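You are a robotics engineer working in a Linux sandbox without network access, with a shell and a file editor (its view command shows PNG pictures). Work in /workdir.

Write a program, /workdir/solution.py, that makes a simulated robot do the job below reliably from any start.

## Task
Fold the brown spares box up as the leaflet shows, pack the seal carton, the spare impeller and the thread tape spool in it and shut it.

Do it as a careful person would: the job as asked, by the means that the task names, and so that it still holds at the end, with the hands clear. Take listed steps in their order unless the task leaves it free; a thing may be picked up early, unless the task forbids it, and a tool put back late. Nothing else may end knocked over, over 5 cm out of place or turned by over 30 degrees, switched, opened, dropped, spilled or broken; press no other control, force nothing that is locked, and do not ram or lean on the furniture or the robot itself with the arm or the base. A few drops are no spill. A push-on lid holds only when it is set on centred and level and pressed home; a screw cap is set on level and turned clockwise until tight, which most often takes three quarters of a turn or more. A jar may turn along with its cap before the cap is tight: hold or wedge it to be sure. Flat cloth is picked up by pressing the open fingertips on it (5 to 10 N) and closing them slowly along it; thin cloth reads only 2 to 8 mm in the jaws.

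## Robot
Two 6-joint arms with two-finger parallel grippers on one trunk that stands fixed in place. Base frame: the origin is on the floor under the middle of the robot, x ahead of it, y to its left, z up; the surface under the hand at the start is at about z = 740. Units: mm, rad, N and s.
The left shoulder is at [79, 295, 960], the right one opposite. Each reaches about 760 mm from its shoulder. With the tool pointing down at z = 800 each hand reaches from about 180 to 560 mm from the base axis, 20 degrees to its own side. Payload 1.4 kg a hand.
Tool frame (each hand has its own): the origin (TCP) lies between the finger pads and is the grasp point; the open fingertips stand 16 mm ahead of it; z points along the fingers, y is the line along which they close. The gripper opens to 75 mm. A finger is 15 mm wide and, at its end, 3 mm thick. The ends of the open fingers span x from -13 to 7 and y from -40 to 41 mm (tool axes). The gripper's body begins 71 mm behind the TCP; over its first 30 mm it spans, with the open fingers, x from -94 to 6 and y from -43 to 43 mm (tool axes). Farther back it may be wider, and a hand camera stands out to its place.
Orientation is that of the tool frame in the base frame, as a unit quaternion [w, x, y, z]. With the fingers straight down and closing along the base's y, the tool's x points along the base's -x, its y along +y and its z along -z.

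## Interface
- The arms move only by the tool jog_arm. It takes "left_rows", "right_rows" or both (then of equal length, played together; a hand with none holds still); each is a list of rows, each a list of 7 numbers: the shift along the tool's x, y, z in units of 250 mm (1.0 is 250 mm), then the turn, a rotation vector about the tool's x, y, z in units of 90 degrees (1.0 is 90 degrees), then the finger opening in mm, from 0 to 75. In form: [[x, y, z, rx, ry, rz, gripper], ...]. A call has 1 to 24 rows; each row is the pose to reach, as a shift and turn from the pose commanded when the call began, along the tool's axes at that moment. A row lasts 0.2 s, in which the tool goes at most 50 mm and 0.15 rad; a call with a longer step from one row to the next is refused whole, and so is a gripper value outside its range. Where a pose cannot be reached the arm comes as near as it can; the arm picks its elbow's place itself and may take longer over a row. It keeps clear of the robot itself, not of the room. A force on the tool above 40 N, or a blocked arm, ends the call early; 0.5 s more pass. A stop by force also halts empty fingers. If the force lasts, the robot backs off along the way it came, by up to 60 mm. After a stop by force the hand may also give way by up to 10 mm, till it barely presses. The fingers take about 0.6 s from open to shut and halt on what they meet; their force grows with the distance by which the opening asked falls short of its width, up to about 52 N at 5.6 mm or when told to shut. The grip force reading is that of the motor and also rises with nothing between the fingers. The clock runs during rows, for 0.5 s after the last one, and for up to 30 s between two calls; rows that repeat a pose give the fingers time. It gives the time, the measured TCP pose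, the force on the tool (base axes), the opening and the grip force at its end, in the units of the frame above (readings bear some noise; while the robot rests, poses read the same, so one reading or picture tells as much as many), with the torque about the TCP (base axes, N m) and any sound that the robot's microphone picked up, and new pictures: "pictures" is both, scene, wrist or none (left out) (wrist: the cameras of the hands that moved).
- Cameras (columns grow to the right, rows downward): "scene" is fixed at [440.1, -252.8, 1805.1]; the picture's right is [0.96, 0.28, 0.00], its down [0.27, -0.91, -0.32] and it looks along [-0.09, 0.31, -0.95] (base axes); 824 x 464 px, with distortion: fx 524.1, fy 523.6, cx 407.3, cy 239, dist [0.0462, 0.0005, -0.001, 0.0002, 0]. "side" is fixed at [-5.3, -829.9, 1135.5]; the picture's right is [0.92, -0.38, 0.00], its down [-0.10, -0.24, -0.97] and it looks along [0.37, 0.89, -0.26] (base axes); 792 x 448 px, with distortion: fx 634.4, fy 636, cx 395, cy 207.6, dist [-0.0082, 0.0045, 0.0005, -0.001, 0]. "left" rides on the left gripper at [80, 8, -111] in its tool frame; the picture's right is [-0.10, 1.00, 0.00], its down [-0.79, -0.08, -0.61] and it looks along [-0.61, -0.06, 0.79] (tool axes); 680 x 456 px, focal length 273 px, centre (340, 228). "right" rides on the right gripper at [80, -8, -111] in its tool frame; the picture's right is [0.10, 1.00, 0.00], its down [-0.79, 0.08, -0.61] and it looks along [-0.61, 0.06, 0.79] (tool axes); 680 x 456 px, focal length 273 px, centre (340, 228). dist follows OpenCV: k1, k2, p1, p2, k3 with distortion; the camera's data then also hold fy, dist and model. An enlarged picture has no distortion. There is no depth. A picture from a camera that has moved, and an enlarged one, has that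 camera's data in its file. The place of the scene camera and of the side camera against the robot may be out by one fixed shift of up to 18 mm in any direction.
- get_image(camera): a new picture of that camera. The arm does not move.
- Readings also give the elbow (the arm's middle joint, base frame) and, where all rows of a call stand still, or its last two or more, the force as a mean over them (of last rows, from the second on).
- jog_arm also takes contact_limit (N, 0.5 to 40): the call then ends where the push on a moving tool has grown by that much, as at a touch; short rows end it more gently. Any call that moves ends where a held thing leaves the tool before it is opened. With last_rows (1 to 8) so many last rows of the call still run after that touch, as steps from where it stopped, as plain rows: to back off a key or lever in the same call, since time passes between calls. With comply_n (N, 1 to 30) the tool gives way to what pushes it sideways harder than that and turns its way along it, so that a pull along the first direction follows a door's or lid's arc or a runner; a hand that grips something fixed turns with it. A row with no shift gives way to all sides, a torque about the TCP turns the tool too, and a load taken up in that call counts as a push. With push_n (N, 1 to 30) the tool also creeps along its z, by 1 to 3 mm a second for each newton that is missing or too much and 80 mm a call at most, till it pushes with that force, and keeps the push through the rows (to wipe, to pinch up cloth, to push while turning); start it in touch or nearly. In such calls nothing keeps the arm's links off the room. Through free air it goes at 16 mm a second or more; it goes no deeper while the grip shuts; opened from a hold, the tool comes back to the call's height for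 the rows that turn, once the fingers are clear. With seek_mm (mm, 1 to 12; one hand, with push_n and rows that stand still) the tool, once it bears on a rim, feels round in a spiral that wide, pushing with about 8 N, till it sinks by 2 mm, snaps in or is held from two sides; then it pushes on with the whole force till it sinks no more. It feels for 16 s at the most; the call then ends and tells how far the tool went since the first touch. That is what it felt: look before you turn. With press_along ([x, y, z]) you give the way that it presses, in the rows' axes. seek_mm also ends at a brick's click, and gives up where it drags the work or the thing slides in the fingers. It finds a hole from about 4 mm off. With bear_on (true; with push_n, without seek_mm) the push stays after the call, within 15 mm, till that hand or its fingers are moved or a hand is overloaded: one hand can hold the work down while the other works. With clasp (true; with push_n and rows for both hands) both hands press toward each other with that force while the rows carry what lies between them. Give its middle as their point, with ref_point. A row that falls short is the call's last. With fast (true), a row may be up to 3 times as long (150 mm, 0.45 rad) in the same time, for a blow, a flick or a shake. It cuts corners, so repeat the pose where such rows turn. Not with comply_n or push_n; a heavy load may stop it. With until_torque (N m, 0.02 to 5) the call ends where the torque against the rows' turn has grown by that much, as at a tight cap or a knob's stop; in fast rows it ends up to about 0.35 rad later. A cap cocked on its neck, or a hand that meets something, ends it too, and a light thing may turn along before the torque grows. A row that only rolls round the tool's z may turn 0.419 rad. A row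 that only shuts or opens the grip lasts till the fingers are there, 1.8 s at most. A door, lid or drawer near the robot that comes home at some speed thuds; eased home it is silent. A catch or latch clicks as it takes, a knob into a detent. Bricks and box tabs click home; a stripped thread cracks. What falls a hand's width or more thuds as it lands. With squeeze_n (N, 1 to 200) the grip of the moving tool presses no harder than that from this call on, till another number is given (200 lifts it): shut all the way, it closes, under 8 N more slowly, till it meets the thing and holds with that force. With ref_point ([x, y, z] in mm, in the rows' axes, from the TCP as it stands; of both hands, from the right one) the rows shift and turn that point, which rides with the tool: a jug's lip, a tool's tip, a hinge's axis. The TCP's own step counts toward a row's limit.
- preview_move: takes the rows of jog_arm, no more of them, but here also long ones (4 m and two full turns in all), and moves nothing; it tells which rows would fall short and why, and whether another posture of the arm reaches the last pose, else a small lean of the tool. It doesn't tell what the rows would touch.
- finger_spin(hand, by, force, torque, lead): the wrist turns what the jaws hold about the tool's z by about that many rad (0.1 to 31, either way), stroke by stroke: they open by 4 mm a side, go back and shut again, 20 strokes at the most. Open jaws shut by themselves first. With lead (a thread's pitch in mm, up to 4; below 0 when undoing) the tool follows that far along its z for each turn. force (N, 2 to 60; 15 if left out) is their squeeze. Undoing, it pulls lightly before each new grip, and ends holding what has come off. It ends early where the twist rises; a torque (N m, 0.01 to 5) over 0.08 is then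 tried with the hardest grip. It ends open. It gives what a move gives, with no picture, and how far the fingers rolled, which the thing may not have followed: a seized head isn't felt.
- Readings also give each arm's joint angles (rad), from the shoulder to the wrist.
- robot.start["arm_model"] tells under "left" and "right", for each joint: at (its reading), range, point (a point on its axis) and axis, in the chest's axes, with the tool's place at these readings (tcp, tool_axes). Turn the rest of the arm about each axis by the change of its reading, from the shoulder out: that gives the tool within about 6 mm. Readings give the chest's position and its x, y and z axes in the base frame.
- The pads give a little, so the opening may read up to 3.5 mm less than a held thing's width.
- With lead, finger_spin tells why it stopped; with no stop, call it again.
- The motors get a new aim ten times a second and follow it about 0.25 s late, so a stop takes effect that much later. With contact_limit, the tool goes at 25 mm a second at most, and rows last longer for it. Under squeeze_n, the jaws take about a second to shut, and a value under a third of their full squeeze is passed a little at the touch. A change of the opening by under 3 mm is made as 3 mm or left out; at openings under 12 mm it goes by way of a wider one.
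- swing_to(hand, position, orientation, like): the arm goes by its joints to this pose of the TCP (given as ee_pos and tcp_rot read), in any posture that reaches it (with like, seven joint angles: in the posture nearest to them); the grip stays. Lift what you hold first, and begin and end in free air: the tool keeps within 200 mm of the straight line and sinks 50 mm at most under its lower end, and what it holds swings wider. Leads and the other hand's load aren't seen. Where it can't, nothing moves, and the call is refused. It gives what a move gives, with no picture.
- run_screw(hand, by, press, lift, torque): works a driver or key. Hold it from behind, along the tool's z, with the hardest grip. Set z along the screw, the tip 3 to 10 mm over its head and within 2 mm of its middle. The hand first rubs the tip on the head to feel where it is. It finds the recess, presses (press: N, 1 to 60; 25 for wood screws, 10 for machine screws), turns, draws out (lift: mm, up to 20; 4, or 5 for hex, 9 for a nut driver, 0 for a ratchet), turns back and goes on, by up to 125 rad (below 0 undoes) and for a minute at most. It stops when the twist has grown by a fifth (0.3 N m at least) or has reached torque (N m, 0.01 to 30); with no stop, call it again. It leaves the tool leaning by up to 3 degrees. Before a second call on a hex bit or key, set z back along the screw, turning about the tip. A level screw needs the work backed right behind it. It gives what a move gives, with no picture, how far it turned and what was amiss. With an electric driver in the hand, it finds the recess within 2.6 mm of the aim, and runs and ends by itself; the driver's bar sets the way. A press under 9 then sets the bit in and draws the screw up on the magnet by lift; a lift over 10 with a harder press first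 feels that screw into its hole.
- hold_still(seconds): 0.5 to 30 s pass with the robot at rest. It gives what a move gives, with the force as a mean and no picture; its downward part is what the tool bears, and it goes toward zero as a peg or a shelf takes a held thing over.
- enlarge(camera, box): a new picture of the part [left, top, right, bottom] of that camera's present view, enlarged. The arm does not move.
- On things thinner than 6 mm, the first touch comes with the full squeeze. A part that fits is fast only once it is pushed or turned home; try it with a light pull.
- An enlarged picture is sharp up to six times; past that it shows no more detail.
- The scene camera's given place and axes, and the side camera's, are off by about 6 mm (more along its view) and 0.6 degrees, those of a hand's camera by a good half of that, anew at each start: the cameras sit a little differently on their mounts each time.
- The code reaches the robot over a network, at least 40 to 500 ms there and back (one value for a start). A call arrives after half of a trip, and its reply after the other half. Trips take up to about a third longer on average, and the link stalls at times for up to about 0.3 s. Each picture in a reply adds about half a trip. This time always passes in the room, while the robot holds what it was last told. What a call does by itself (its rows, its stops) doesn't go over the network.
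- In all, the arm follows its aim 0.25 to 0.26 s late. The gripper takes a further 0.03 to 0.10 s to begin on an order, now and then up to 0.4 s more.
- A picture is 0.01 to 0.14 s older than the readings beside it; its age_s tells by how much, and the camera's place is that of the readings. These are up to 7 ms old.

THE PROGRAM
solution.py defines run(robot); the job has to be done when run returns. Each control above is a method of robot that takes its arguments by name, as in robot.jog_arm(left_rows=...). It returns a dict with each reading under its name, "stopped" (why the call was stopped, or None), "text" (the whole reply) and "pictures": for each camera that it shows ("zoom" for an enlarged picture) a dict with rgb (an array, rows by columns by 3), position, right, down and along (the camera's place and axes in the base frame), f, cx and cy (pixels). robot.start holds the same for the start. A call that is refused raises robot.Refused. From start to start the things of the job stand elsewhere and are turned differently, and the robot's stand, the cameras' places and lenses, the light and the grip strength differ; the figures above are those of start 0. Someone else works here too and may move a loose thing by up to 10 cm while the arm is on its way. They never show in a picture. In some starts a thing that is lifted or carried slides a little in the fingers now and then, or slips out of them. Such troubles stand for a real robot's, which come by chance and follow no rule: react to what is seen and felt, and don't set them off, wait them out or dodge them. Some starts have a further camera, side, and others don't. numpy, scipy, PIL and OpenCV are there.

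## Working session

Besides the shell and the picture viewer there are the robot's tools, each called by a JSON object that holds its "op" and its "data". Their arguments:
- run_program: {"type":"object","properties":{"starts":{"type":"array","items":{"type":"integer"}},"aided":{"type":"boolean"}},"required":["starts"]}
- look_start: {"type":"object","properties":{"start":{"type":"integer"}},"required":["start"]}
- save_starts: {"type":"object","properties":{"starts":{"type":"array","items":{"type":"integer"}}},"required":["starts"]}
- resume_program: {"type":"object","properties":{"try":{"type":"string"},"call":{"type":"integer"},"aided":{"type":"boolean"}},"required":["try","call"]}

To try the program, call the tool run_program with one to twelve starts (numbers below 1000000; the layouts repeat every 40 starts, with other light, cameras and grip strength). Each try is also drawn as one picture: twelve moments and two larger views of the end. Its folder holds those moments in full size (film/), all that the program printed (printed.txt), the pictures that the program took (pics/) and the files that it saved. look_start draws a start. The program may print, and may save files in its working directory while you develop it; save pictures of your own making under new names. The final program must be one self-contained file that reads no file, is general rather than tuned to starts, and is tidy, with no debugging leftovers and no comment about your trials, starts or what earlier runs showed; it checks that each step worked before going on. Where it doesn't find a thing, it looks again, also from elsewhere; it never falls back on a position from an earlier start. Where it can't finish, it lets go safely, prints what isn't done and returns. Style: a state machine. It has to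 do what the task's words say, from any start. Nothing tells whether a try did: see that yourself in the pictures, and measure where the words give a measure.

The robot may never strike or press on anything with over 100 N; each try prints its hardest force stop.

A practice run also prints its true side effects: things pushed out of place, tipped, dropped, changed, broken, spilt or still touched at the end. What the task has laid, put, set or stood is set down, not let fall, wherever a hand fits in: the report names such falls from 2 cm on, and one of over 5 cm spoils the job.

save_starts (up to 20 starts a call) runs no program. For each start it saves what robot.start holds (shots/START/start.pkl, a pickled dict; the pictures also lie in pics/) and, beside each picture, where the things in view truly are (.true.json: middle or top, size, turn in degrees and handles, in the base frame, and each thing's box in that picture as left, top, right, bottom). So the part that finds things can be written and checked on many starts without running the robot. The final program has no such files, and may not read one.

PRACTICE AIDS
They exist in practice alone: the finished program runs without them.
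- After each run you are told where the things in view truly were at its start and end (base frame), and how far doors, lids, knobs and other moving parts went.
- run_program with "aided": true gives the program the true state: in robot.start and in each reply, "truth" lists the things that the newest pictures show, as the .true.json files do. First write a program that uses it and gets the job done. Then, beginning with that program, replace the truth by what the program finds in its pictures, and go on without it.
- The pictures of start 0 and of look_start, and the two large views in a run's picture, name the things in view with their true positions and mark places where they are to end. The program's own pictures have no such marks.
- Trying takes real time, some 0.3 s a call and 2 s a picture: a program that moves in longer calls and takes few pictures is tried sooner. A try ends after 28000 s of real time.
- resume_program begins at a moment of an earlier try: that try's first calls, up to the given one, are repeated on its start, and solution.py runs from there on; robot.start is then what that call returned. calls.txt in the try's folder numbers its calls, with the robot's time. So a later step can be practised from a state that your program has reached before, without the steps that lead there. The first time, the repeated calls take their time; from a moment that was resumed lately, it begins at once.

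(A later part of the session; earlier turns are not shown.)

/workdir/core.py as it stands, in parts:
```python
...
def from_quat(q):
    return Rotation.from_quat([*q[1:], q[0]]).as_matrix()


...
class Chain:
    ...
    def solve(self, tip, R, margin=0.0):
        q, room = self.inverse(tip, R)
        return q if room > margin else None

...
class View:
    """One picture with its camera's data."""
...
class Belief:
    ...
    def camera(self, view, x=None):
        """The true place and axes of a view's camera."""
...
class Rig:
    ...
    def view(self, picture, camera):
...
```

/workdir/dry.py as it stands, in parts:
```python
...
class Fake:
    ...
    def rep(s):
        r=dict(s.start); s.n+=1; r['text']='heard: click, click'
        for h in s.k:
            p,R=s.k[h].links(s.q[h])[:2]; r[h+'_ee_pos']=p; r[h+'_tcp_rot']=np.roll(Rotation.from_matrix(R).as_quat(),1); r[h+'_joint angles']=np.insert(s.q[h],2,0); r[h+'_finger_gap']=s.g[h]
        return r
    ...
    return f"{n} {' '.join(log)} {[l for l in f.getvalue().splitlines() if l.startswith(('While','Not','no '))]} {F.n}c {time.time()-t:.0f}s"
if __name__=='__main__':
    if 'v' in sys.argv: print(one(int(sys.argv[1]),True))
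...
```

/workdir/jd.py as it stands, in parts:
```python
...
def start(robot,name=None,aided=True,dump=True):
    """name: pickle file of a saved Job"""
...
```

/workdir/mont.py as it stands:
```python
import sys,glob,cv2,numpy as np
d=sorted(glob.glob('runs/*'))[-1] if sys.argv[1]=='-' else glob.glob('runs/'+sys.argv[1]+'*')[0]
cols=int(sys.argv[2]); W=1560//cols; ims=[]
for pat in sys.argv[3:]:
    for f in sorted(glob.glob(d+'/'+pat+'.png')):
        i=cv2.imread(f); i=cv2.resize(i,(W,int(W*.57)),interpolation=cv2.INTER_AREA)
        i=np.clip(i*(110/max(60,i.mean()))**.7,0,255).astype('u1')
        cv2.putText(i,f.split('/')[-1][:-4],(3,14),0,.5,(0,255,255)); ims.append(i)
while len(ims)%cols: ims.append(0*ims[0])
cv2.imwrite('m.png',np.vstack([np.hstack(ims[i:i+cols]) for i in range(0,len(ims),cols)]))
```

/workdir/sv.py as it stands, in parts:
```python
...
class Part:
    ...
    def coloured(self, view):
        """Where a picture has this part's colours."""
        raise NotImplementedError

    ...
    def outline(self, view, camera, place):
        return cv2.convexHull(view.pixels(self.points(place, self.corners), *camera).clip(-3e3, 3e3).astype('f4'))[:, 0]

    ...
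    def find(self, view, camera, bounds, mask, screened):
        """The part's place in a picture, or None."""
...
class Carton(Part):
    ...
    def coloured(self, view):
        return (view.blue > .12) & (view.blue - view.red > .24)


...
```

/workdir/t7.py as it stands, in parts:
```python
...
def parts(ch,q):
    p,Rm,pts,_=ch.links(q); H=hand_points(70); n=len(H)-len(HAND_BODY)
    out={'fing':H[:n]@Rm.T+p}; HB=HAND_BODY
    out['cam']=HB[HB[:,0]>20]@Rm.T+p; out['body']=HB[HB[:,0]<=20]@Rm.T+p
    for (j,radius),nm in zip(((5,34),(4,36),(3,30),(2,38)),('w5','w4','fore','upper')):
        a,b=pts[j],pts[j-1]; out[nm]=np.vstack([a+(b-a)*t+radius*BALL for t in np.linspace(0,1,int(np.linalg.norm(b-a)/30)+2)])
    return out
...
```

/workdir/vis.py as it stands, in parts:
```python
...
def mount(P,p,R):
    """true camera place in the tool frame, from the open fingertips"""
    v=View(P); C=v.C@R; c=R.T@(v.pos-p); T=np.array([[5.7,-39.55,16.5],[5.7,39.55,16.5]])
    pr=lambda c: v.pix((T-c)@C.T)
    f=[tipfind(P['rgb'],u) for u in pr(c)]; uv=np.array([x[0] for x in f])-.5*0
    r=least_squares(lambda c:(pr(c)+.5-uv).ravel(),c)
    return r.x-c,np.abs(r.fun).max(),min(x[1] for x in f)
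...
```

```bash
cd /workdir && sed -n '/^class View/,/^class Rig/p' core.py
```

```text
class View:
    """One picture with its camera's data."""

    def __init__(self, picture, camera):
        self.camera, self.rgb = camera, picture['rgb']
        axes = np.array([picture['right'], picture['down'], picture['along']], float)
        self.axes, self.place = Rotation.from_matrix(axes).as_matrix(), np.array(picture['position'], float)
        self.focal = np.array([picture['f'], picture.get('fy', picture['f'])])
        self.centre = np.array([picture['cx'], picture['cy']]) - 0.5
        self.lens = picture.get('dist')
        smooth = cv2.GaussianBlur(self.rgb.astype('f4'), (0, 0), 0.8)
        self.brown = smooth[..., 0] - smooth[..., 2]
        tint = np.log(smooth + 6)
        self.red, self.light, self.blue = tint[..., 0] - tint[..., 1], tint[..., 1], tint[..., 2] - tint[..., 1]
        self.card = np.where(self.red < .45, np.clip((self.red - self.blue - .26) / .08, -1, 1), -1)
        self.hidden = np.zeros(self.rgb.shape[:2], 'u1')

    def pixels(self, points, place, axes):
        d = (points - place) @ axes.T
        ab = d[..., :2] / np.maximum(d[..., 2:], 1)
        if self.lens is not None:
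            k, r2, a, b = self.lens, (ab ** 2).sum(-1, keepdims=True), ab[..., :1], ab[..., 1:]
            ab = ab * (1 + k[0] * r2 + k[1] * r2 * r2) + np.concatenate(
                [2 * k[2] * a * b + k[3] * (r2 + 2 * a * a), k[2] * (r2 + 2 * b * b) + 2 * k[3] * a * b], -1)
        return ab * self.focal + self.centre

    def hide(self, points, place, axes, radius):
        """Marks what balls about these points cover."""
        depth = (points - place) @ axes[2]
        near = depth > 20
        for (u, v), d in zip(self.pixels(points[near], place, axes).clip(-9e3, 9e3), depth[near]):
            cv2.circle(self.hidden, (int(u), int(v)), int(self.focal[0] * radius / d) + 2, 1, -1)

    def hide_hull(self, points, place, axes):
        hull = cv2.convexHull(self.pixels(points, place, axes).clip(-3e3, 3e3).astype('i4'))
        cv2.fillConvexPoly(self.hidden, hull, 1)
        cv2.polylines(self.hidden, [hull], True, 1, 12)

    def on_plane(self, pixels, height, place, axes):
        """Where the rays through these pixels meet a level plane."""
        ab = (np.asarray(pixels, float) - self.centre) / self.focal
        if self.lens is not None:
            ab = ab / (1 + self.lens[0] * (ab ** 2).sum(-1, keepdims=True) / (1 + 2 * self.lens[0] * (ab ** 2).sum(-1, keepdims=True)))
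        rays = ab @ axes[:2] + axes[2]
        return place + rays * (height - place[2]) / np.minimum(rays[..., 2:], -1e-3)

    def match(self, evidence, inside, outside, near, reach, steps, place, axes):
        """The place (x, y, yaw) within reach of `near` at which points inside and outside a thing best suit a picture of evidence."""
        evidence = np.pad(np.where(self.hidden, 0, evidence), 1)
        points, signs = np.vstack([inside, outside]), np.r_[np.ones(len(inside)), -np.ones(len(outside))]
        for step in steps:
            shifts = np.stack(np.meshgrid(*[np.arange(-r, r + 1, step) for r in reach[:2]], 0), -1).reshape(-1, 1, 3) + [*near[:2], BENCH]
            yaws, scores = near[2] + np.arange(-reach[2], reach[2] + 1e-3, step / 150), []
            for yaw in yaws:
                u, v = np.clip(self.pixels(points @ turn(Z, yaw).T + shifts, place, axes) + 1.5, 0, np.array(evidence.shape[::-1]) - 1).astype(int).T
                scores.append(signs @ evidence[v, u] / len(signs))
            i, j = np.unravel_index(np.argmax(scores), np.shape(scores))
            near, reach = np.array([*shifts[j, 0, :2], yaws[i]]), (step, step, step / 150)
        return near

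    def seek(self, pixels, normals, reach):
        """How far along each normal the card ends, and how sharply."""
        steps = np.arange(-reach - 2, reach + 3)
        where = (pixels[:, None] + steps[None, :, None] * normals[:, None]).transpose(2, 0, 1)[::-1]
        along = (normals * [1, -1]).T[:, :, None]
        brown = np.mean([map_coordinates(self.brown, where + k * along, order=1, mode='nearest') for k in (-4, -2, 0, 2, 4)], 0)
        fall = brown[:, :-2] - brown[:, 2:]
        fall[map_coordinates(self.hidden, where, order=0, mode='nearest')[:, 1:-1] > 0] = 0
        beyond = np.mean([map_coordinates(self.card, where + k * normals.T[::-1, :, None], order=1, mode='nearest') for k in (3, 5, 7)], 0)
        steps = steps[1:-1]
        best = (fall * np.interp(beyond[:, 1:-1], [0, .9], [1, .2]) * np.exp(-.35 * (steps / reach) ** 2))[:, 1:-1].argmax(1) + 1
        a, b, c = (fall[np.arange(len(fall)), best + k] for k in (-1, 0, 1))
        return steps[best] + np.clip(.5 * (a - c) / np.minimum(a - 2 * b + c, -1e-6), -.5, .5), b

    def finger_apex(self, near):
        """The end of the dark finger that is expected at this pixel, or None."""
        x, y = int(near[0]) - 25, int(near[1]) - 20
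        patch = cv2.GaussianBlur(self.rgb[y:y + 60, x:x + 50].astype('f4'), (0, 0), .6)
        patch = cv2.resize(patch, None, fx=4, fy=4, interpolation=cv2.INTER_CUBIC).max(2)
        dark, bright = np.percentile(patch[-40:], 15), np.percentile(patch[:60], 30)
        mask = cv2.morphologyEx((patch < (dark + bright) / 2).astype('u1'), cv2.MORPH_OPEN, np.ones((7, 7)))
        count, labels, stats, _ = cv2.connectedComponentsWithStats(mask)
        if count < 2 or bright < 1.5 * dark:
            return None
        rows, columns = np.nonzero(labels == 1 + np.argmax(stats[1:, 4]))
        top = rows.min()
        if top < 6:
            return None
        return np.array([x + (columns[rows < top + 8].mean() + .5) / 4 - 1, y + (top + .5) / 4 - 1])


class Belief:
    """A Kalman filter for the joints' offsets, the cameras' mounts, the box's place and its creases' angles."""

    OFFSET = {'left': slice(0, 6), 'right': slice(6, 12)}
    PLAY = {'left': slice(12, 18), 'right': slice(18, 24)}
    MOUNT = {'left': slice(24, 30), 'right': slice(30, 36), 'scene': slice(36, 42)}
    BOX = slice(42, 45)
    CREASE = {name: 45 + i for i, name in enumerate(NAMES[1:])}
    SLACK = np.r_[[.008] * 12, [0] * 12, [1.5, 1.5, 1.5, .004, .004, .004] * 3, 4, 4, .015, [2] * 14]    # for doubt in the model
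    CREEP = np.r_[[0] * 45, [.5] * 14]
    APEXES = np.array([[5.7, -39.55, 16.5], [5.7, 39.55, 16.5]])

    def __init__(self):
        offsets, mount = rad([1.2, 1.2, 1.2, 2.2, 2, 2.2]), [3, 3, 4.5, .007, .007, .007]
        self.x = np.zeros(59)
        self.P = np.diag(np.r_[offsets, offsets, [1e-4] * 12, mount, mount, [12, 12, 14, .011, .011, .011],
                               [300, 300, 3], [.1] * 14] ** 2)

    def renew(self, index, value, spread):
        """Forgets what was known about some entries."""
        self.x[index] = value
        self.P[index, :] = 0
        self.P[:, index] = 0
        index = np.arange(len(self.x))[index]
        self.P[index, index] = np.square(spread)

    def expect(self, spread=8, **angles):
        for name, angle in angles.items():
            self.renew(self.CREASE[name], angle, spread)

    def box_nudged(self, shift=6, angle=2):
        self.P[self.BOX, self.BOX] += np.diag([shift, shift, rad(angle)]) ** 2

    def offsets(self, hand, x=None):
        x = self.x if x is None else x
        return x[self.OFFSET[hand]] + x[self.PLAY[hand]]

    def box(self, x=None):
        bx, by, yaw = (self.x if x is None else x)[self.BOX]
        return turn(Z, yaw), np.array([bx, by, BENCH])

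    def angles(self, x=None):
        x = self.x if x is None else x
        return {name: x[i] for name, i in self.CREASE.items()}

    def spread(self, name):
        return np.sqrt(self.P[self.CREASE[name], self.CREASE[name]])

    def camera(self, view, x=None):
        """The true place and axes of a view's camera."""
        x = self.x if x is None else x
        mount = x[self.MOUNT[view.camera]]
        if view.camera == 'scene':
            return view.place + mount[:3], view.axes @ exp_rot(mount[3:]).T
        p, R = view.chain.links(view.q + self.offsets(view.camera, x))[:2]
        return p + R @ (view.mount + mount[:3]), view.mount_axes @ (R @ exp_rot(mount[3:])).T

    def jacobian(self, measure, x, entries):
        base, J = measure(x), None
        for i in entries:
            moved = x.copy()
            step = 1e-3 * np.sqrt(self.P[i, i]) + 1e-7
            moved[i] += step
            J = np.zeros((len(base), len(x))) if J is None else J
            J[:, i] = (measure(moved) - base) / step
        return base, J

    def posterior(self, J, weights, P):
        return np.linalg.solve(np.eye(len(P)) + P @ (J.T * weights) @ J, P)

    def update(self, measure, seen, noise, entries, gate=4):
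        """Takes in a measurement unless it is too unlikely."""
        base, J = self.jacobian(measure, self.x, entries)
        error = seen - base
        if error @ np.linalg.solve(J @ self.P @ J.T + noise ** 2 * np.eye(len(error)), error) > gate ** 2:
            return False
        self.P = self.posterior(J, noise ** -2, self.P)
        self.x = self.x + self.P @ J.T @ error / noise ** 2
        return True

    def see_fingers(self, view):
        """The open fingertips show how the camera sits on the hand."""
        index = self.MOUNT[view.camera]

        def measure(x):
            return view.pixels(self.APEXES, view.mount + x[index][:3], view.mount_axes @ exp_rot(x[index][3:]).T).ravel()

        seen = [view.finger_apex(near) for near in measure(self.x).reshape(2, 2)]
        return all(s is not None for s in seen) and self.update(
            measure, np.ravel(seen), 0.8, range(index.start, index.stop))

    def rim_pixels(self, view, x, panel, points):
        Rb, tb = self.box(x)
        poses = list(panel_poses(self.angles(x)).values())
        R, t = np.array([p[0] for p in poses])[panel], np.array([p[1] for p in poses])[panel]
        return view.pixels((np.einsum('nij,nj->ni', R, points) + t) @ Rb.T + tb, *self.camera(view, x))

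    def silhouette(self, view, x):
        """Rim points at which the card should stand against something else, with their picture normals."""
        (Rb, tb), (place, axes), poses = self.box(x), self.camera(view, x), panel_poses(self.angles(x))
        eye, panel = Rb.T @ (place - tb), RIM[:, 0].astype(int)
        R, t = (np.array([p[k] for p in poses.values()])[panel] for k in (0, 1))
        out, up = np.einsum('nij,nj->ni', R[:, :, :2], RIM[:, 3:]), R[:, :, 2]
        rays = np.einsum('nij,nj->ni', R[:, :, :2], RIM[:, 1:3]) + t + up * CARD / 2 - eye
        face = np.where((rays * out).sum(1) * (rays * up).sum(1) < 0, 1, -1)[:, None]
        points, rays = np.c_[RIM[:, 1:3], (1 + face) * CARD / 2], rays + face * up * CARD / 2
        across, depth = np.cross(rays, np.cross(out, up)), rays @ Rb.T @ axes[2]
        across *= (np.sign((across * (out + face * up)).sum(1)) * np.maximum(depth / view.focal[0], .6)
                   / (np.linalg.norm(across, axis=1) + 1e-9))[:, None]
        pixels, beside = (view.pixels((eye + r) @ Rb.T + tb, place, axes) for r in (rays, rays + across))
        along = view.pixels((eye + rays + np.cross(out, up)) @ Rb.T + tb, place, axes) - pixels
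        normals = along[:, ::-1] * [1, -1] / (np.linalg.norm(along, axis=1, keepdims=True) + 1e-9)
        normals *= np.sign((normals * (beside - pixels)).sum(1))[:, None]
        keep = (depth > 30) & (np.linalg.norm(along, axis=1) * depth > .3 * view.focal[0]) & (pixels > 6).all(1) & (pixels < np.array(view.hidden.shape[::-1]) - 7).all(1)
        keep[keep] = view.hidden[tuple(pixels[keep].astype(int).T[::-1])] == 0
        for k, wanted in ((-2, panel), (2.5, -1), (5, -1)):
            keep[keep] = first_hit(poses, eye, (rays + k * across)[keep]) == np.broadcast_to(wanted, keep.shape)[keep]
        return panel[keep], points[keep], pixels[keep], normals[keep]

    def see_box(self, view):
        """Fits the card's outline to a picture; gives the share of the outline that was found."""
        parts = [self.MOUNT[view.camera], self.BOX]
        if view.camera in HANDS:
            parts += [self.OFFSET[view.camera], self.PLAY[view.camera]]
        entries = [i for s in parts for i in range(s.start, s.stop)] + list(self.CREASE.values())
        x, widest, loose = self.x, None, self.P + np.diag(self.SLACK ** 2)
        for reach in (40, 25, 14, 8, 5, 3, 3):
            panel, points, pixels, normals = self.silhouette(view, x)
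            if len(panel) < 15:
                return 0
            J = self.jacobian(lambda y: (self.rim_pixels(view, y, panel, points) * normals).sum(1), x, entries)[1]
            widest = widest or max(8, 3 * np.sqrt(np.percentile((J @ loose * J).sum(1), 90)))
            reach = int(min(reach, widest))
            shift, sharp = view.seek(pixels, normals, reach)
            found = sharp > max(5, .3 * np.percentile(sharp, 70))
            noise, seen, guess = max(reach / 5, .6), shift + J @ (x - self.x), x - self.x
            for width in (4, 2, 1, 1, 1):
                weights = found / (1 + ((seen - J @ guess) / (noise * width)) ** 2) ** 2 / (6 * noise ** 2)
                guess = self.posterior(J, weights, loose) @ J.T @ (weights * seen)
            x = self.x + guess
        good = found & (np.abs(seen - J @ guess) < 2)
        view.fit = panel, pixels, good
        if good.sum() < 25 or good.mean() < .68:
            return 0
        P = self.posterior(J, weights, self.P + np.diag((self.SLACK / 12) ** 2))
        self.x, self.P = self.x + P @ J.T @ (weights * seen), (P + P.T) / 2
        return good.mean()

    def find_box(self, view, reach=(112, 112, rad(38)), steps=(14, 3)):
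        """Searches a picture for the box within reach of where it was, then fits its outline."""
        (Rb, tb), (place, axes), poses = self.box(), self.camera(view), panel_poses(self.angles())
        eye, ground = Rb.T @ (place - tb), np.insert(np.moveaxis(np.mgrid[-220:221:11., -260:361:11.], 0, -1), 2, 0, -1)
        covered = (first_hit(poses, eye, ground.reshape(-1, 3) - eye) >= 0).reshape(ground.shape[:2])
        outside = ground[(cv2.dilate(covered.astype('u1'), np.ones((3, 3))) > 0) & ~covered]
        inside = panel_points(self.angles())
        best = view.match(view.card, inside[::len(inside) // 170], outside, self.x[self.BOX], reach, steps, place, axes)
        before = self.x.copy(), self.P.copy()
        self.renew(self.BOX, best, [8, 8, rad(2.5)])
        found = self.see_box(view)
        if not found:
            self.x, self.P = before
        return found

    def explain(self, views, guesses=({},), enough=.94):
        """Takes that guess of crease angles with which the box best suits some pictures; searches for the box if need be."""
        before, best = (self.x, self.P + np.diag(self.CREEP ** 2)), (0, self.x, self.P)
        for search, guess in product((False, True), guesses):
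            if best[0] > (.86 if search else enough):
                break
            self.x, self.P = before[0].copy(), before[1].copy()
            self.expect(**guess)
            found = np.mean([self.find_box(view) if search and view is views[0] else self.see_box(view) for view in views])
            if found > best[0] + .02:
                best = found, self.x, self.P
        _, self.x, self.P = best
        return best[0]


# ---------------------------------------------------------------- moving and looking

class Rig:
```

```bash
cd /workdir && cat > bel.py <<'E'
from jd import *
import re
for f in sorted(glob.glob(f'runs/{sys.argv[1]}/s[0-9]*.pkl'),key=lambda f:int(re.search(r's(\d+).pkl',f)[1]))[1::int(sys.argv[2]) if len(sys.argv)>2 else 1]:
    J,n,(ang,th,_)=pickle.load(open(f,'rb')); b=J.belief; x=b.x; t=th.get('brown spares box')
    o=lambda s:np.r_[x[s][:3],deg(x[s][3:])]
    print(n,J.state.name[:7],'L',deg(x[:6]),'R',deg(x[6:12]),'mR',o(b.MOUNT['right']),'sc',o(b.MOUNT['scene']),t and (x[42:44]-t['centre'][:2]).round())
E
python bel.py 087_start4 2; cat relook.py; python relook.py runs/087_start4/look079X.pkl runs/087_start4/look084X.pkl
```

```text
13 SIDES L [ 0.5 -1.   0.1 -3.1  0.1 -0. ] R [-2.4  0.8 -0.3  0.6 -1.6 -1.4] mR [-0.2 -1.5 -1.1 -0.2  0.2  0.1] sc [ 2.  -2.6  1.6 -0.3 -0.  -0.5] None
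113 SIDES L [ 0.5 -0.8 -0.  -3.6 -0.  -0.1] R [-2.4  0.9 -0.4  0.6 -1.6 -1.3] mR [-0.2 -1.5 -1.1 -0.2  0.2  0.1] sc [ 2.7 -3.1  1.8 -0.3 -0.  -0.6] [ 8. -4.]
201 BACK_EA L [ 1.7 -0.8  0.1 -3.7  0.  -0.3] R [-3.2  0.8 -1.   2.2 -2.  -0.7] mR [-0.2 -1.6 -1.2 -0.4  0.1  0. ] sc [ -2.3 -11.6   2.   -0.4   0.1  -1.6] [  7. -13.]
253 FRONT_E L [ 1.8 -0.9  0.2 -3.9  0.1 -0.3] R [-3.3  0.7 -1.   2.5 -2.1 -1. ] mR [ 0.1 -1.9 -0.9 -0.4  0.2 -0.1] sc [ -2.4 -12.4   2.   -0.4   0.1  -1.5] [  5. -14.]
308 FRONT_W L [ 2.1 -0.8  0.1 -3.8  0.1 -0.2] R [-3.6  0.6 -0.7  2.4 -2.2 -1.1] mR [ 0.4 -1.9 -0.8 -0.4  0.1 -0.1] sc [ -2.7 -14.    2.1  -0.4   0.1  -1.6] [  8. -15.]
484 WINGS L [ 2.1 -0.6 -0.2 -3.8  0.  -0.4] R [-3.8  0.6 -0.6  2.5 -2.2 -1.2] mR [ 0.3 -1.8 -0.7 -0.3  0.1 -0. ] sc [ -2.6 -14.7   2.2  -0.4   0.1  -1.7] [ 10. -15.]
634 BACK_WA L [ 2.2 -0.5 -0.3 -3.8  0.2 -0.4] R [-3.8  0.5 -0.6  2.5 -2.1 -1.1] mR [ 0.4 -1.7 -0.7 -0.2  0.1 -0. ] sc [ -2.6 -15.    2.2  -0.4   0.1  -1.7] [ 10. -17.]
673 BACK_WA L [ 2.  -0.5 -0.3 -3.8  0.2 -0.3] R [-3.7  0.7 -0.5  2.6 -2.1 -1.2] mR [ 0.6 -1.7 -0.7 -0.2  0.1 -0. ] sc [ -4.9 -16.1   2.   -0.3  -0.   -1.9] [ -2. -26.]
702 BACK_WA L [ 2.  -0.5 -0.3 -3.7  0.1 -0.3] R [-3.7  0.7 -0.7  2.8 -2.2 -1.3] mR [ 0.6 -1.6 -0.5 -0.2  0.1 -0.1] sc [ -8.  -17.    2.   -0.3  -0.   -2.1] [ -8. -34.]
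755 PACK L [ 2.  -0.6 -0.2 -3.9  0.2 -0.4] R [-3.6  0.8 -0.8  2.8 -2.3 -1.2] mR [ 0.4 -1.3 -0.5 -0.2  0.2 -0.1] sc [ -8.4 -16.3   2.1  -0.3  -0.   -2.1] [  9. -12.]
769 PACK L [ 2.  -0.6 -0.2 -3.9  0.2 -0.4] R [-3.6  0.8 -0.8  2.8 -2.2 -1.2] mR [ 0.5 -1.3 -0.5 -0.2  0.2 -0. ] sc [ -8.9 -16.3   2.3  -0.3  -0.   -2.1] [ 11. -10.]
809 PACK L [ 1.9 -0.8 -0.  -3.8  0.2 -0.4] R [-3.6  0.8 -0.7  2.8 -2.2 -1.1] mR [ 0.3 -0.7 -0.5 -0.2  0.2 -0. ] sc [ -8.6 -14.6   3.8  -0.4  -0.   -2.1] [ 7. -9.]
839 PACK L [ 2.  -0.8 -0.1 -3.8  0.2 -0.4] R [-3.6  0.8 -0.7  2.7 -2.2 -1.2] mR [ 0.3 -0.6 -0.6 -0.2  0.1  0. ] sc [ -8.5 -13.9   4.5  -0.5   0.   -2.1] [ 7. -9.]
864 PACK L [ 1.9 -0.8 -0.1 -3.8  0.1 -0.3] R [-3.6  0.8 -0.7  2.7 -2.2 -1.2] mR [ 0.6 -0.6 -0.6 -0.3  0.2  0. ] sc [ -8.7 -13.5   5.2  -0.5  -0.   -2.2] [ 7. -9.]
917 RECOVER L [ 1.9 -0.8 -0.1 -3.7  0.1 -0.4] R [-3.6  0.7 -0.8  2.7 -2.2 -1.2] mR [ 0.7 -0.6 -0.8 -0.3  0.1  0.1] sc [ -8.6 -13.5   5.   -0.5  -0.   -2.2] [ 6. -8.]
939 RECOVER L [ 1.9 -0.8 -0.1 -3.7  0.1 -0.4] R [-3.6  0.7 -0.8  2.7 -2.2 -1.2] mR [ 0.7 -0.6 -0.8 -0.3  0.1  0.1] sc [ -9.1 -13.3   5.4  -0.5  -0.1  -2.2] [ 7. -8.]
import sys,glob; from dev import *
ims=[]
for fn in sys.argv[1:]:
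    B,v,f=load_look(fn); x=B.x.copy(); g=B.see_box(v); print(fn[-12:],round(f,2),round(g,2),hasattr(v,'fit') and (len(v.fit[2]),round(v.fit[2].mean(),2)),(B.x-x)[42:45]*[1,1,57.3],{k:round(a) for k,a in B.angles().items() if abs(a)>1}); ims.append(cv2.resize(draw(v),(680,456)))
ims=ims[:6]; ims+=[0*ims[0]]*(len(ims)%2); cv2.imwrite('m.png',np.vstack([np.hstack(ims[i:i+2]) for i in range(0,len(ims),2)]))
look079X.pkl 0 0 (183, np.float64(0.63)) [0. 0. 0.] {'R': 89, 'L': 91, 'RB': 87, 'RF': 90, 'LB': 87, 'LF': 90, 'F': 90, 'T': 81, 'I': 98, 'flap': 74, 'RW': 87, 'LW': 89}
look084X.pkl 0 0 (181, np.float64(0.62)) [0. 0. 0.] {'R': 89, 'L': 89, 'RB': 87, 'RF': 90, 'LB': 87, 'LF': 90, 'F': 87, 'T': 82, 'I': 98, 'flap': 76, 'RW': 87, 'LW': 89}
```

View /workdir/m.png

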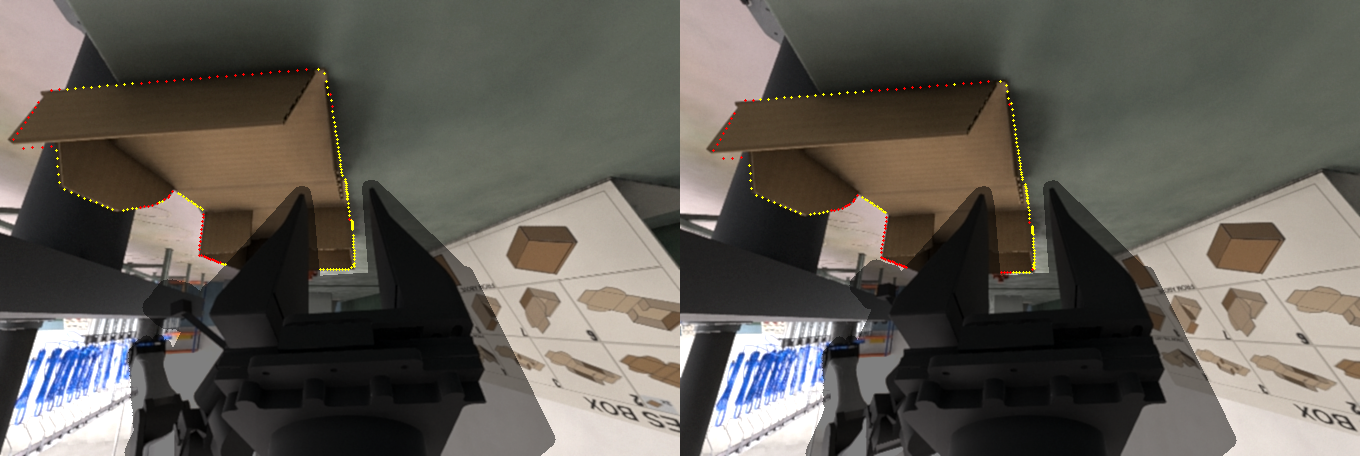

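```bash
cd /workdir && python - <<'E'
import json,glob
for f in glob.glob('shots/4/pics/*scene.true.json'):
    t=json.load(open(f)); t=t['things'] if isinstance(t,dict) else t
    for x in t:
        if x['name'] in('seal carton','spare impeller','thread tape spool'): print(x['name'],x['centre'])
E
ls runs/087_start4/pics | grep 'right.png\|left.png' | awk -F_ '$1>780 && $1<960' | tr '\n' ' '; grep -n "impeller\|carton" runs/087_start4/printed.txt | head
```

```text
seal carton [351.0, -108.0, 752.0]
spare impeller [495.0, -154.0, 751.0]
thread tape spool [377.0, -282.0, 749.0]
783_left.png 794_left.png 799_right.png 804_left.png 808_left.png 816_right.png 834_left.png 839_right.png 846_right.png 864_left.png 869_right.png 876_right.png 889_left.png 894_right.png 901_right.png 909_right.png 925_right.png 933_left.png 947_left.png 956_left.png 4:While packing the parts: the spare impeller is not between the fingers.
5:While packing the parts: the spare impeller is not between the fingers.
6:While packing the parts: the spare impeller is not between the fingers.
7:While packing the parts: the seal carton has slipped out of the fingers.
8:While packing the parts: the seal carton has been moved.
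```

```bash
cd /workdir && python mont.py 087_start4 3 pics/816_right pics/846_right pics/876_right pics/901_right pics/933_left pics/925_right
```

```text
(no output)
```

View /workdir/m.png

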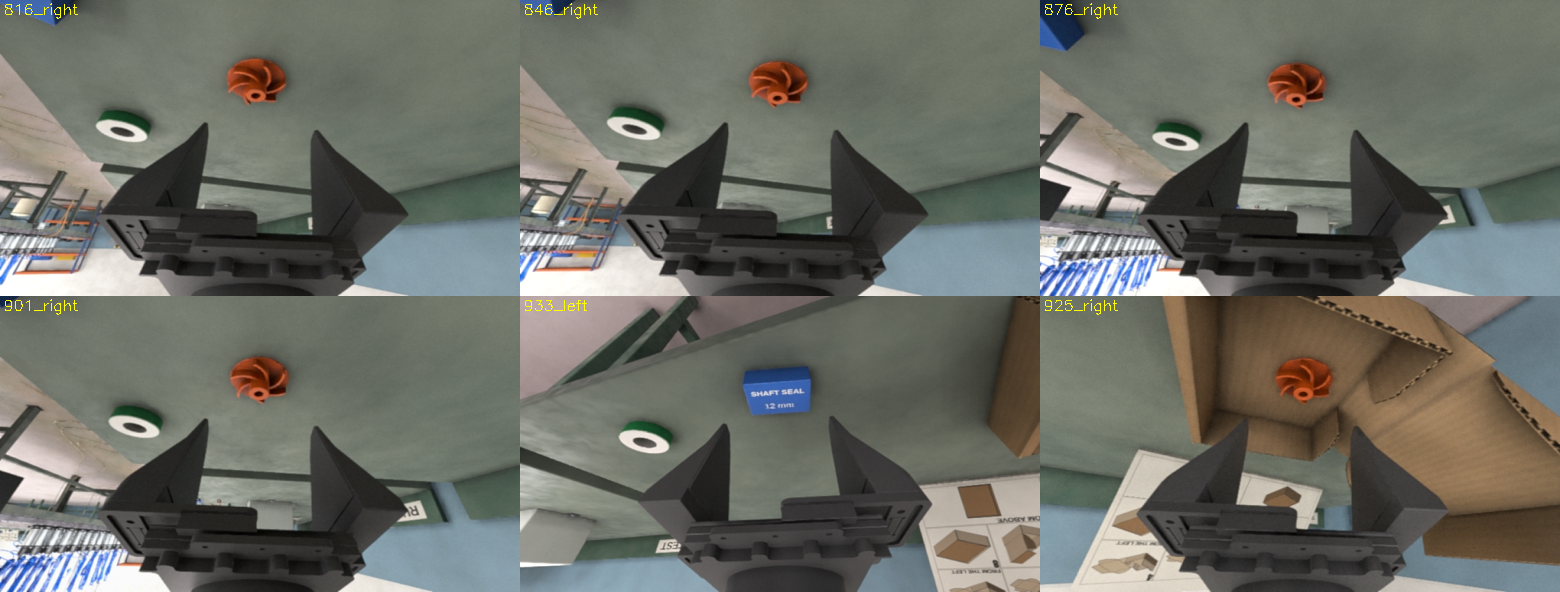

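```bash
cd /workdir && cat > t_cal.py <<'E'
from jd import *
import json
def pic(run,name):
    j=json.load(open(f'runs/{run}/pics/{name}.json')); j['rgb']=cv2.imread(f'runs/{run}/pics/{name}.png')[...,::-1].copy(); return j
def view_of(J,run,name,mount):
    hand=name.split('_')[1]; p=pic(run,name); v=View(p,hand); arm=J.rig.arms[hand]; R=v.axes.T@mount[1]; t=v.place-R@mount[0]
    arm.q=arm.chain.solve(t+TIP*R[:,2],R); arm.pose=(t,R); arm.force=0*Z; arm.sense*=0; arm.gap=75; arm.load=None
    return J.rig.view(p,hand)
def mount_of(start,hand):
    s=pickle.load(open(f'shots/{start}/start.pkl','rb')); v=View(s['pictures'][hand],hand); R=from_quat(s[hand+'_tcp_rot']); return R.T@(v.place-s[hand+'_ee_pos']),v.axes@R
if __name__=='__main__':
  for n in (13,113,201,308,769):
    J=pickle.load(open(f'runs/087_start4/s{n}.pkl','rb'))[0]; J.belief.x[12:24]=0
    for name,k in(('816_right',0),('901_right',0),('933_left',1)):
        v=view_of(J,'087_start4',name,mount_of(4,name[4:])); cam=J.belief.camera(v); part=J.scout.parts[k]; part.place=None; m=part.coloured(v)&(v.hidden==0)
        pl=part.find(v,cam,J.scout.bench,m,v.hidden>0); o=part.outline(v,cam,pl); box=cv2.boundingRect(o); mm=np.zeros_like(m); mm[box[1]-15:box[1]+box[3]+15,box[0]-15:box[0]+box[2]+15]=1
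        pts=np.argwhere(m&mm)[:,::-1]; tip,R=J.rig.tip(name[4:])
        print(n,name,pl[:2],'in tool',(np.array([*pl[:2],BENCH])-tip)@R,'tip z',round(tip[2]-BENCH,1),'width seen/pred',np.ptp(pts[:,0])+1,round(np.ptp(o[:,0]),1))
E
python t_cal.py
```

```text
Traceback (most recent call last):
  File "/workdir/t_cal.py", line 16, in <module>
    pl=part.find(v,cam,J.scout.bench,m,v.hidden>0); o=part.outline(v,cam,pl); box=cv2.boundingRect(o); mm=np.zeros_like(m); mm[box[1]-15:box[1]+box[3]+15,box[0]-15:box[0]+box[2]+15]=1
                                                      ~~~~~~~~~~~~^^^^^^^^^^
  File "/workdir/sv.py", line 66, in outline
    return cv2.convexHull(view.pixels(self.points(place, self.corners), *camera).clip(-3e3, 3e3).astype('f4'))[:, 0]
                                      ~~~~~~~~~~~^^^^^^^^^^^^^^^^^^^^^
  File "/workdir/sv.py", line 63, in points
    return (self.body if shape is None else shape) @ turn(Z, place[2]).T + [*place[:2], BENCH + CARD * (self.spot is not None)]
                                                             ~~~~~^^^
TypeError: 'NoneType' object is not subscriptable
```

```bash
cd /workdir && sed -i 's/    return J.rig.view(p,hand)/    o=J.rig.arms[other(hand)]; o.q=o.chain.solve(*J.rig.REST[other(hand)]); return J.rig.view(p,hand)/; s/o=part.outline(v,cam,pl); box/\n        if pl is None: print(n,name,None,m.sum(),cam[0]); continue\n        o=part.outline(v,cam,pl); box/' t_cal.py && python t_cal.py; cat runs/087_start4/pics/816_right.json
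```

```text
13 816_right None 4606 [447.  -38.9 885.7]
13 901_right None 3904 [494.  -72.1 882.6]
13 933_left None 5834 [245.7 -73.3 909.6]
113 816_right None 4606 [448.  -39.5 885.6]
113 901_right None 3904 [495.  -72.8 882.6]
113 933_left None 5834 [246.7 -73.7 909.7]
201 816_right None 4606 [450.1 -43.8 889.8]
201 901_right None 3904 [496.6 -77.9 886.7]
201 933_left None 5834 [238.8 -76.7 908.9]
308 816_right None 4606 [448.9 -47.6 888.9]
308 901_right None 3904 [495.3 -81.5 885.7]
308 933_left None 5834 [236.1 -78.4 908.9]
769 816_right None 4606 [448.4 -47.6 887.7]
769 901_right None 3904 [494.7 -81.5 884.4]
769 933_left None 5834 [237.5 -79.  908.2]
{"position": [446.2, -22.4, 892.7], "right": [0.9191, 0.3911, 0.0467], "down": [0.1371, -0.4287, 0.8931], "along": [0.3693, -0.8145, -0.4476], "f": 273.4, "cx": 340.0, "cy": 228.0, "age_s": 0.043}
```

```bash
cd /workdir && sed -i 's/m,v.hidden>0)/m,m|(v.hidden>0))/' t_cal.py && python t_cal.py
```

```text
13 816_right [ 491.6 -158. ] in tool [24.4 -5.8 57. ] tip z 62.2 width seen/pred 77 78.7
13 901_right [ 507.  -197.9] in tool [23.7 -3.6 53.8] tip z 58.9 width seen/pred 76 79.9
13 933_left [ 357.7 -107.1] in tool [13.1  1.4 62.3] tip z 63.6 width seen/pred 92 90.4
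113 816_right [ 492.6 -158.6] in tool [24.5 -5.8 57. ] tip z 62.1 width seen/pred 77 78.7
113 901_right [ 508.1 -198.6] in tool [23.7 -3.6 53.8] tip z 58.8 width seen/pred 76 79.9
113 933_left [ 358.6 -108.5] in tool [14.1  2.1 61.5] tip z 63.0 width seen/pred 92 90.3
201 816_right [ 491.2 -165.8] in tool [23.5 -5.5 61. ] tip z 65.4 width seen/pred 77 76.9
201 901_right [ 505.8 -206.4] in tool [22.4 -2.9 58.2] tip z 62.3 width seen/pred 76 77.9
201 933_left [ 349.9 -114.4] in tool [14.3  1.8 61. ] tip z 62.6 width seen/pred 92 90.7
308 816_right [ 488.4 -169. ] in tool [24.3 -5.3 60. ] tip z 64.8 width seen/pred 77 77.5
308 901_right [ 503.1 -209.7] in tool [22.9 -2.6 57.5] tip z 61.9 width seen/pred 76 78.4
308 933_left [ 347.1 -117.2] in tool [14.5  1.7 61. ] tip z 62.6 width seen/pred 92 90.7
769 816_right [ 485.9 -168.1] in tool [25.1 -5.1 58.5] tip z 63.7 width seen/pred 77 78.4
769 901_right [ 500.9 -208.5] in tool [23.7 -2.4 56.1] tip z 60.9 width seen/pred 76 79.3
769 933_left [ 348.2 -117.2] in tool [14.8  1.2 60. ] tip z 61.8 width seen/pred 92 91.2
```

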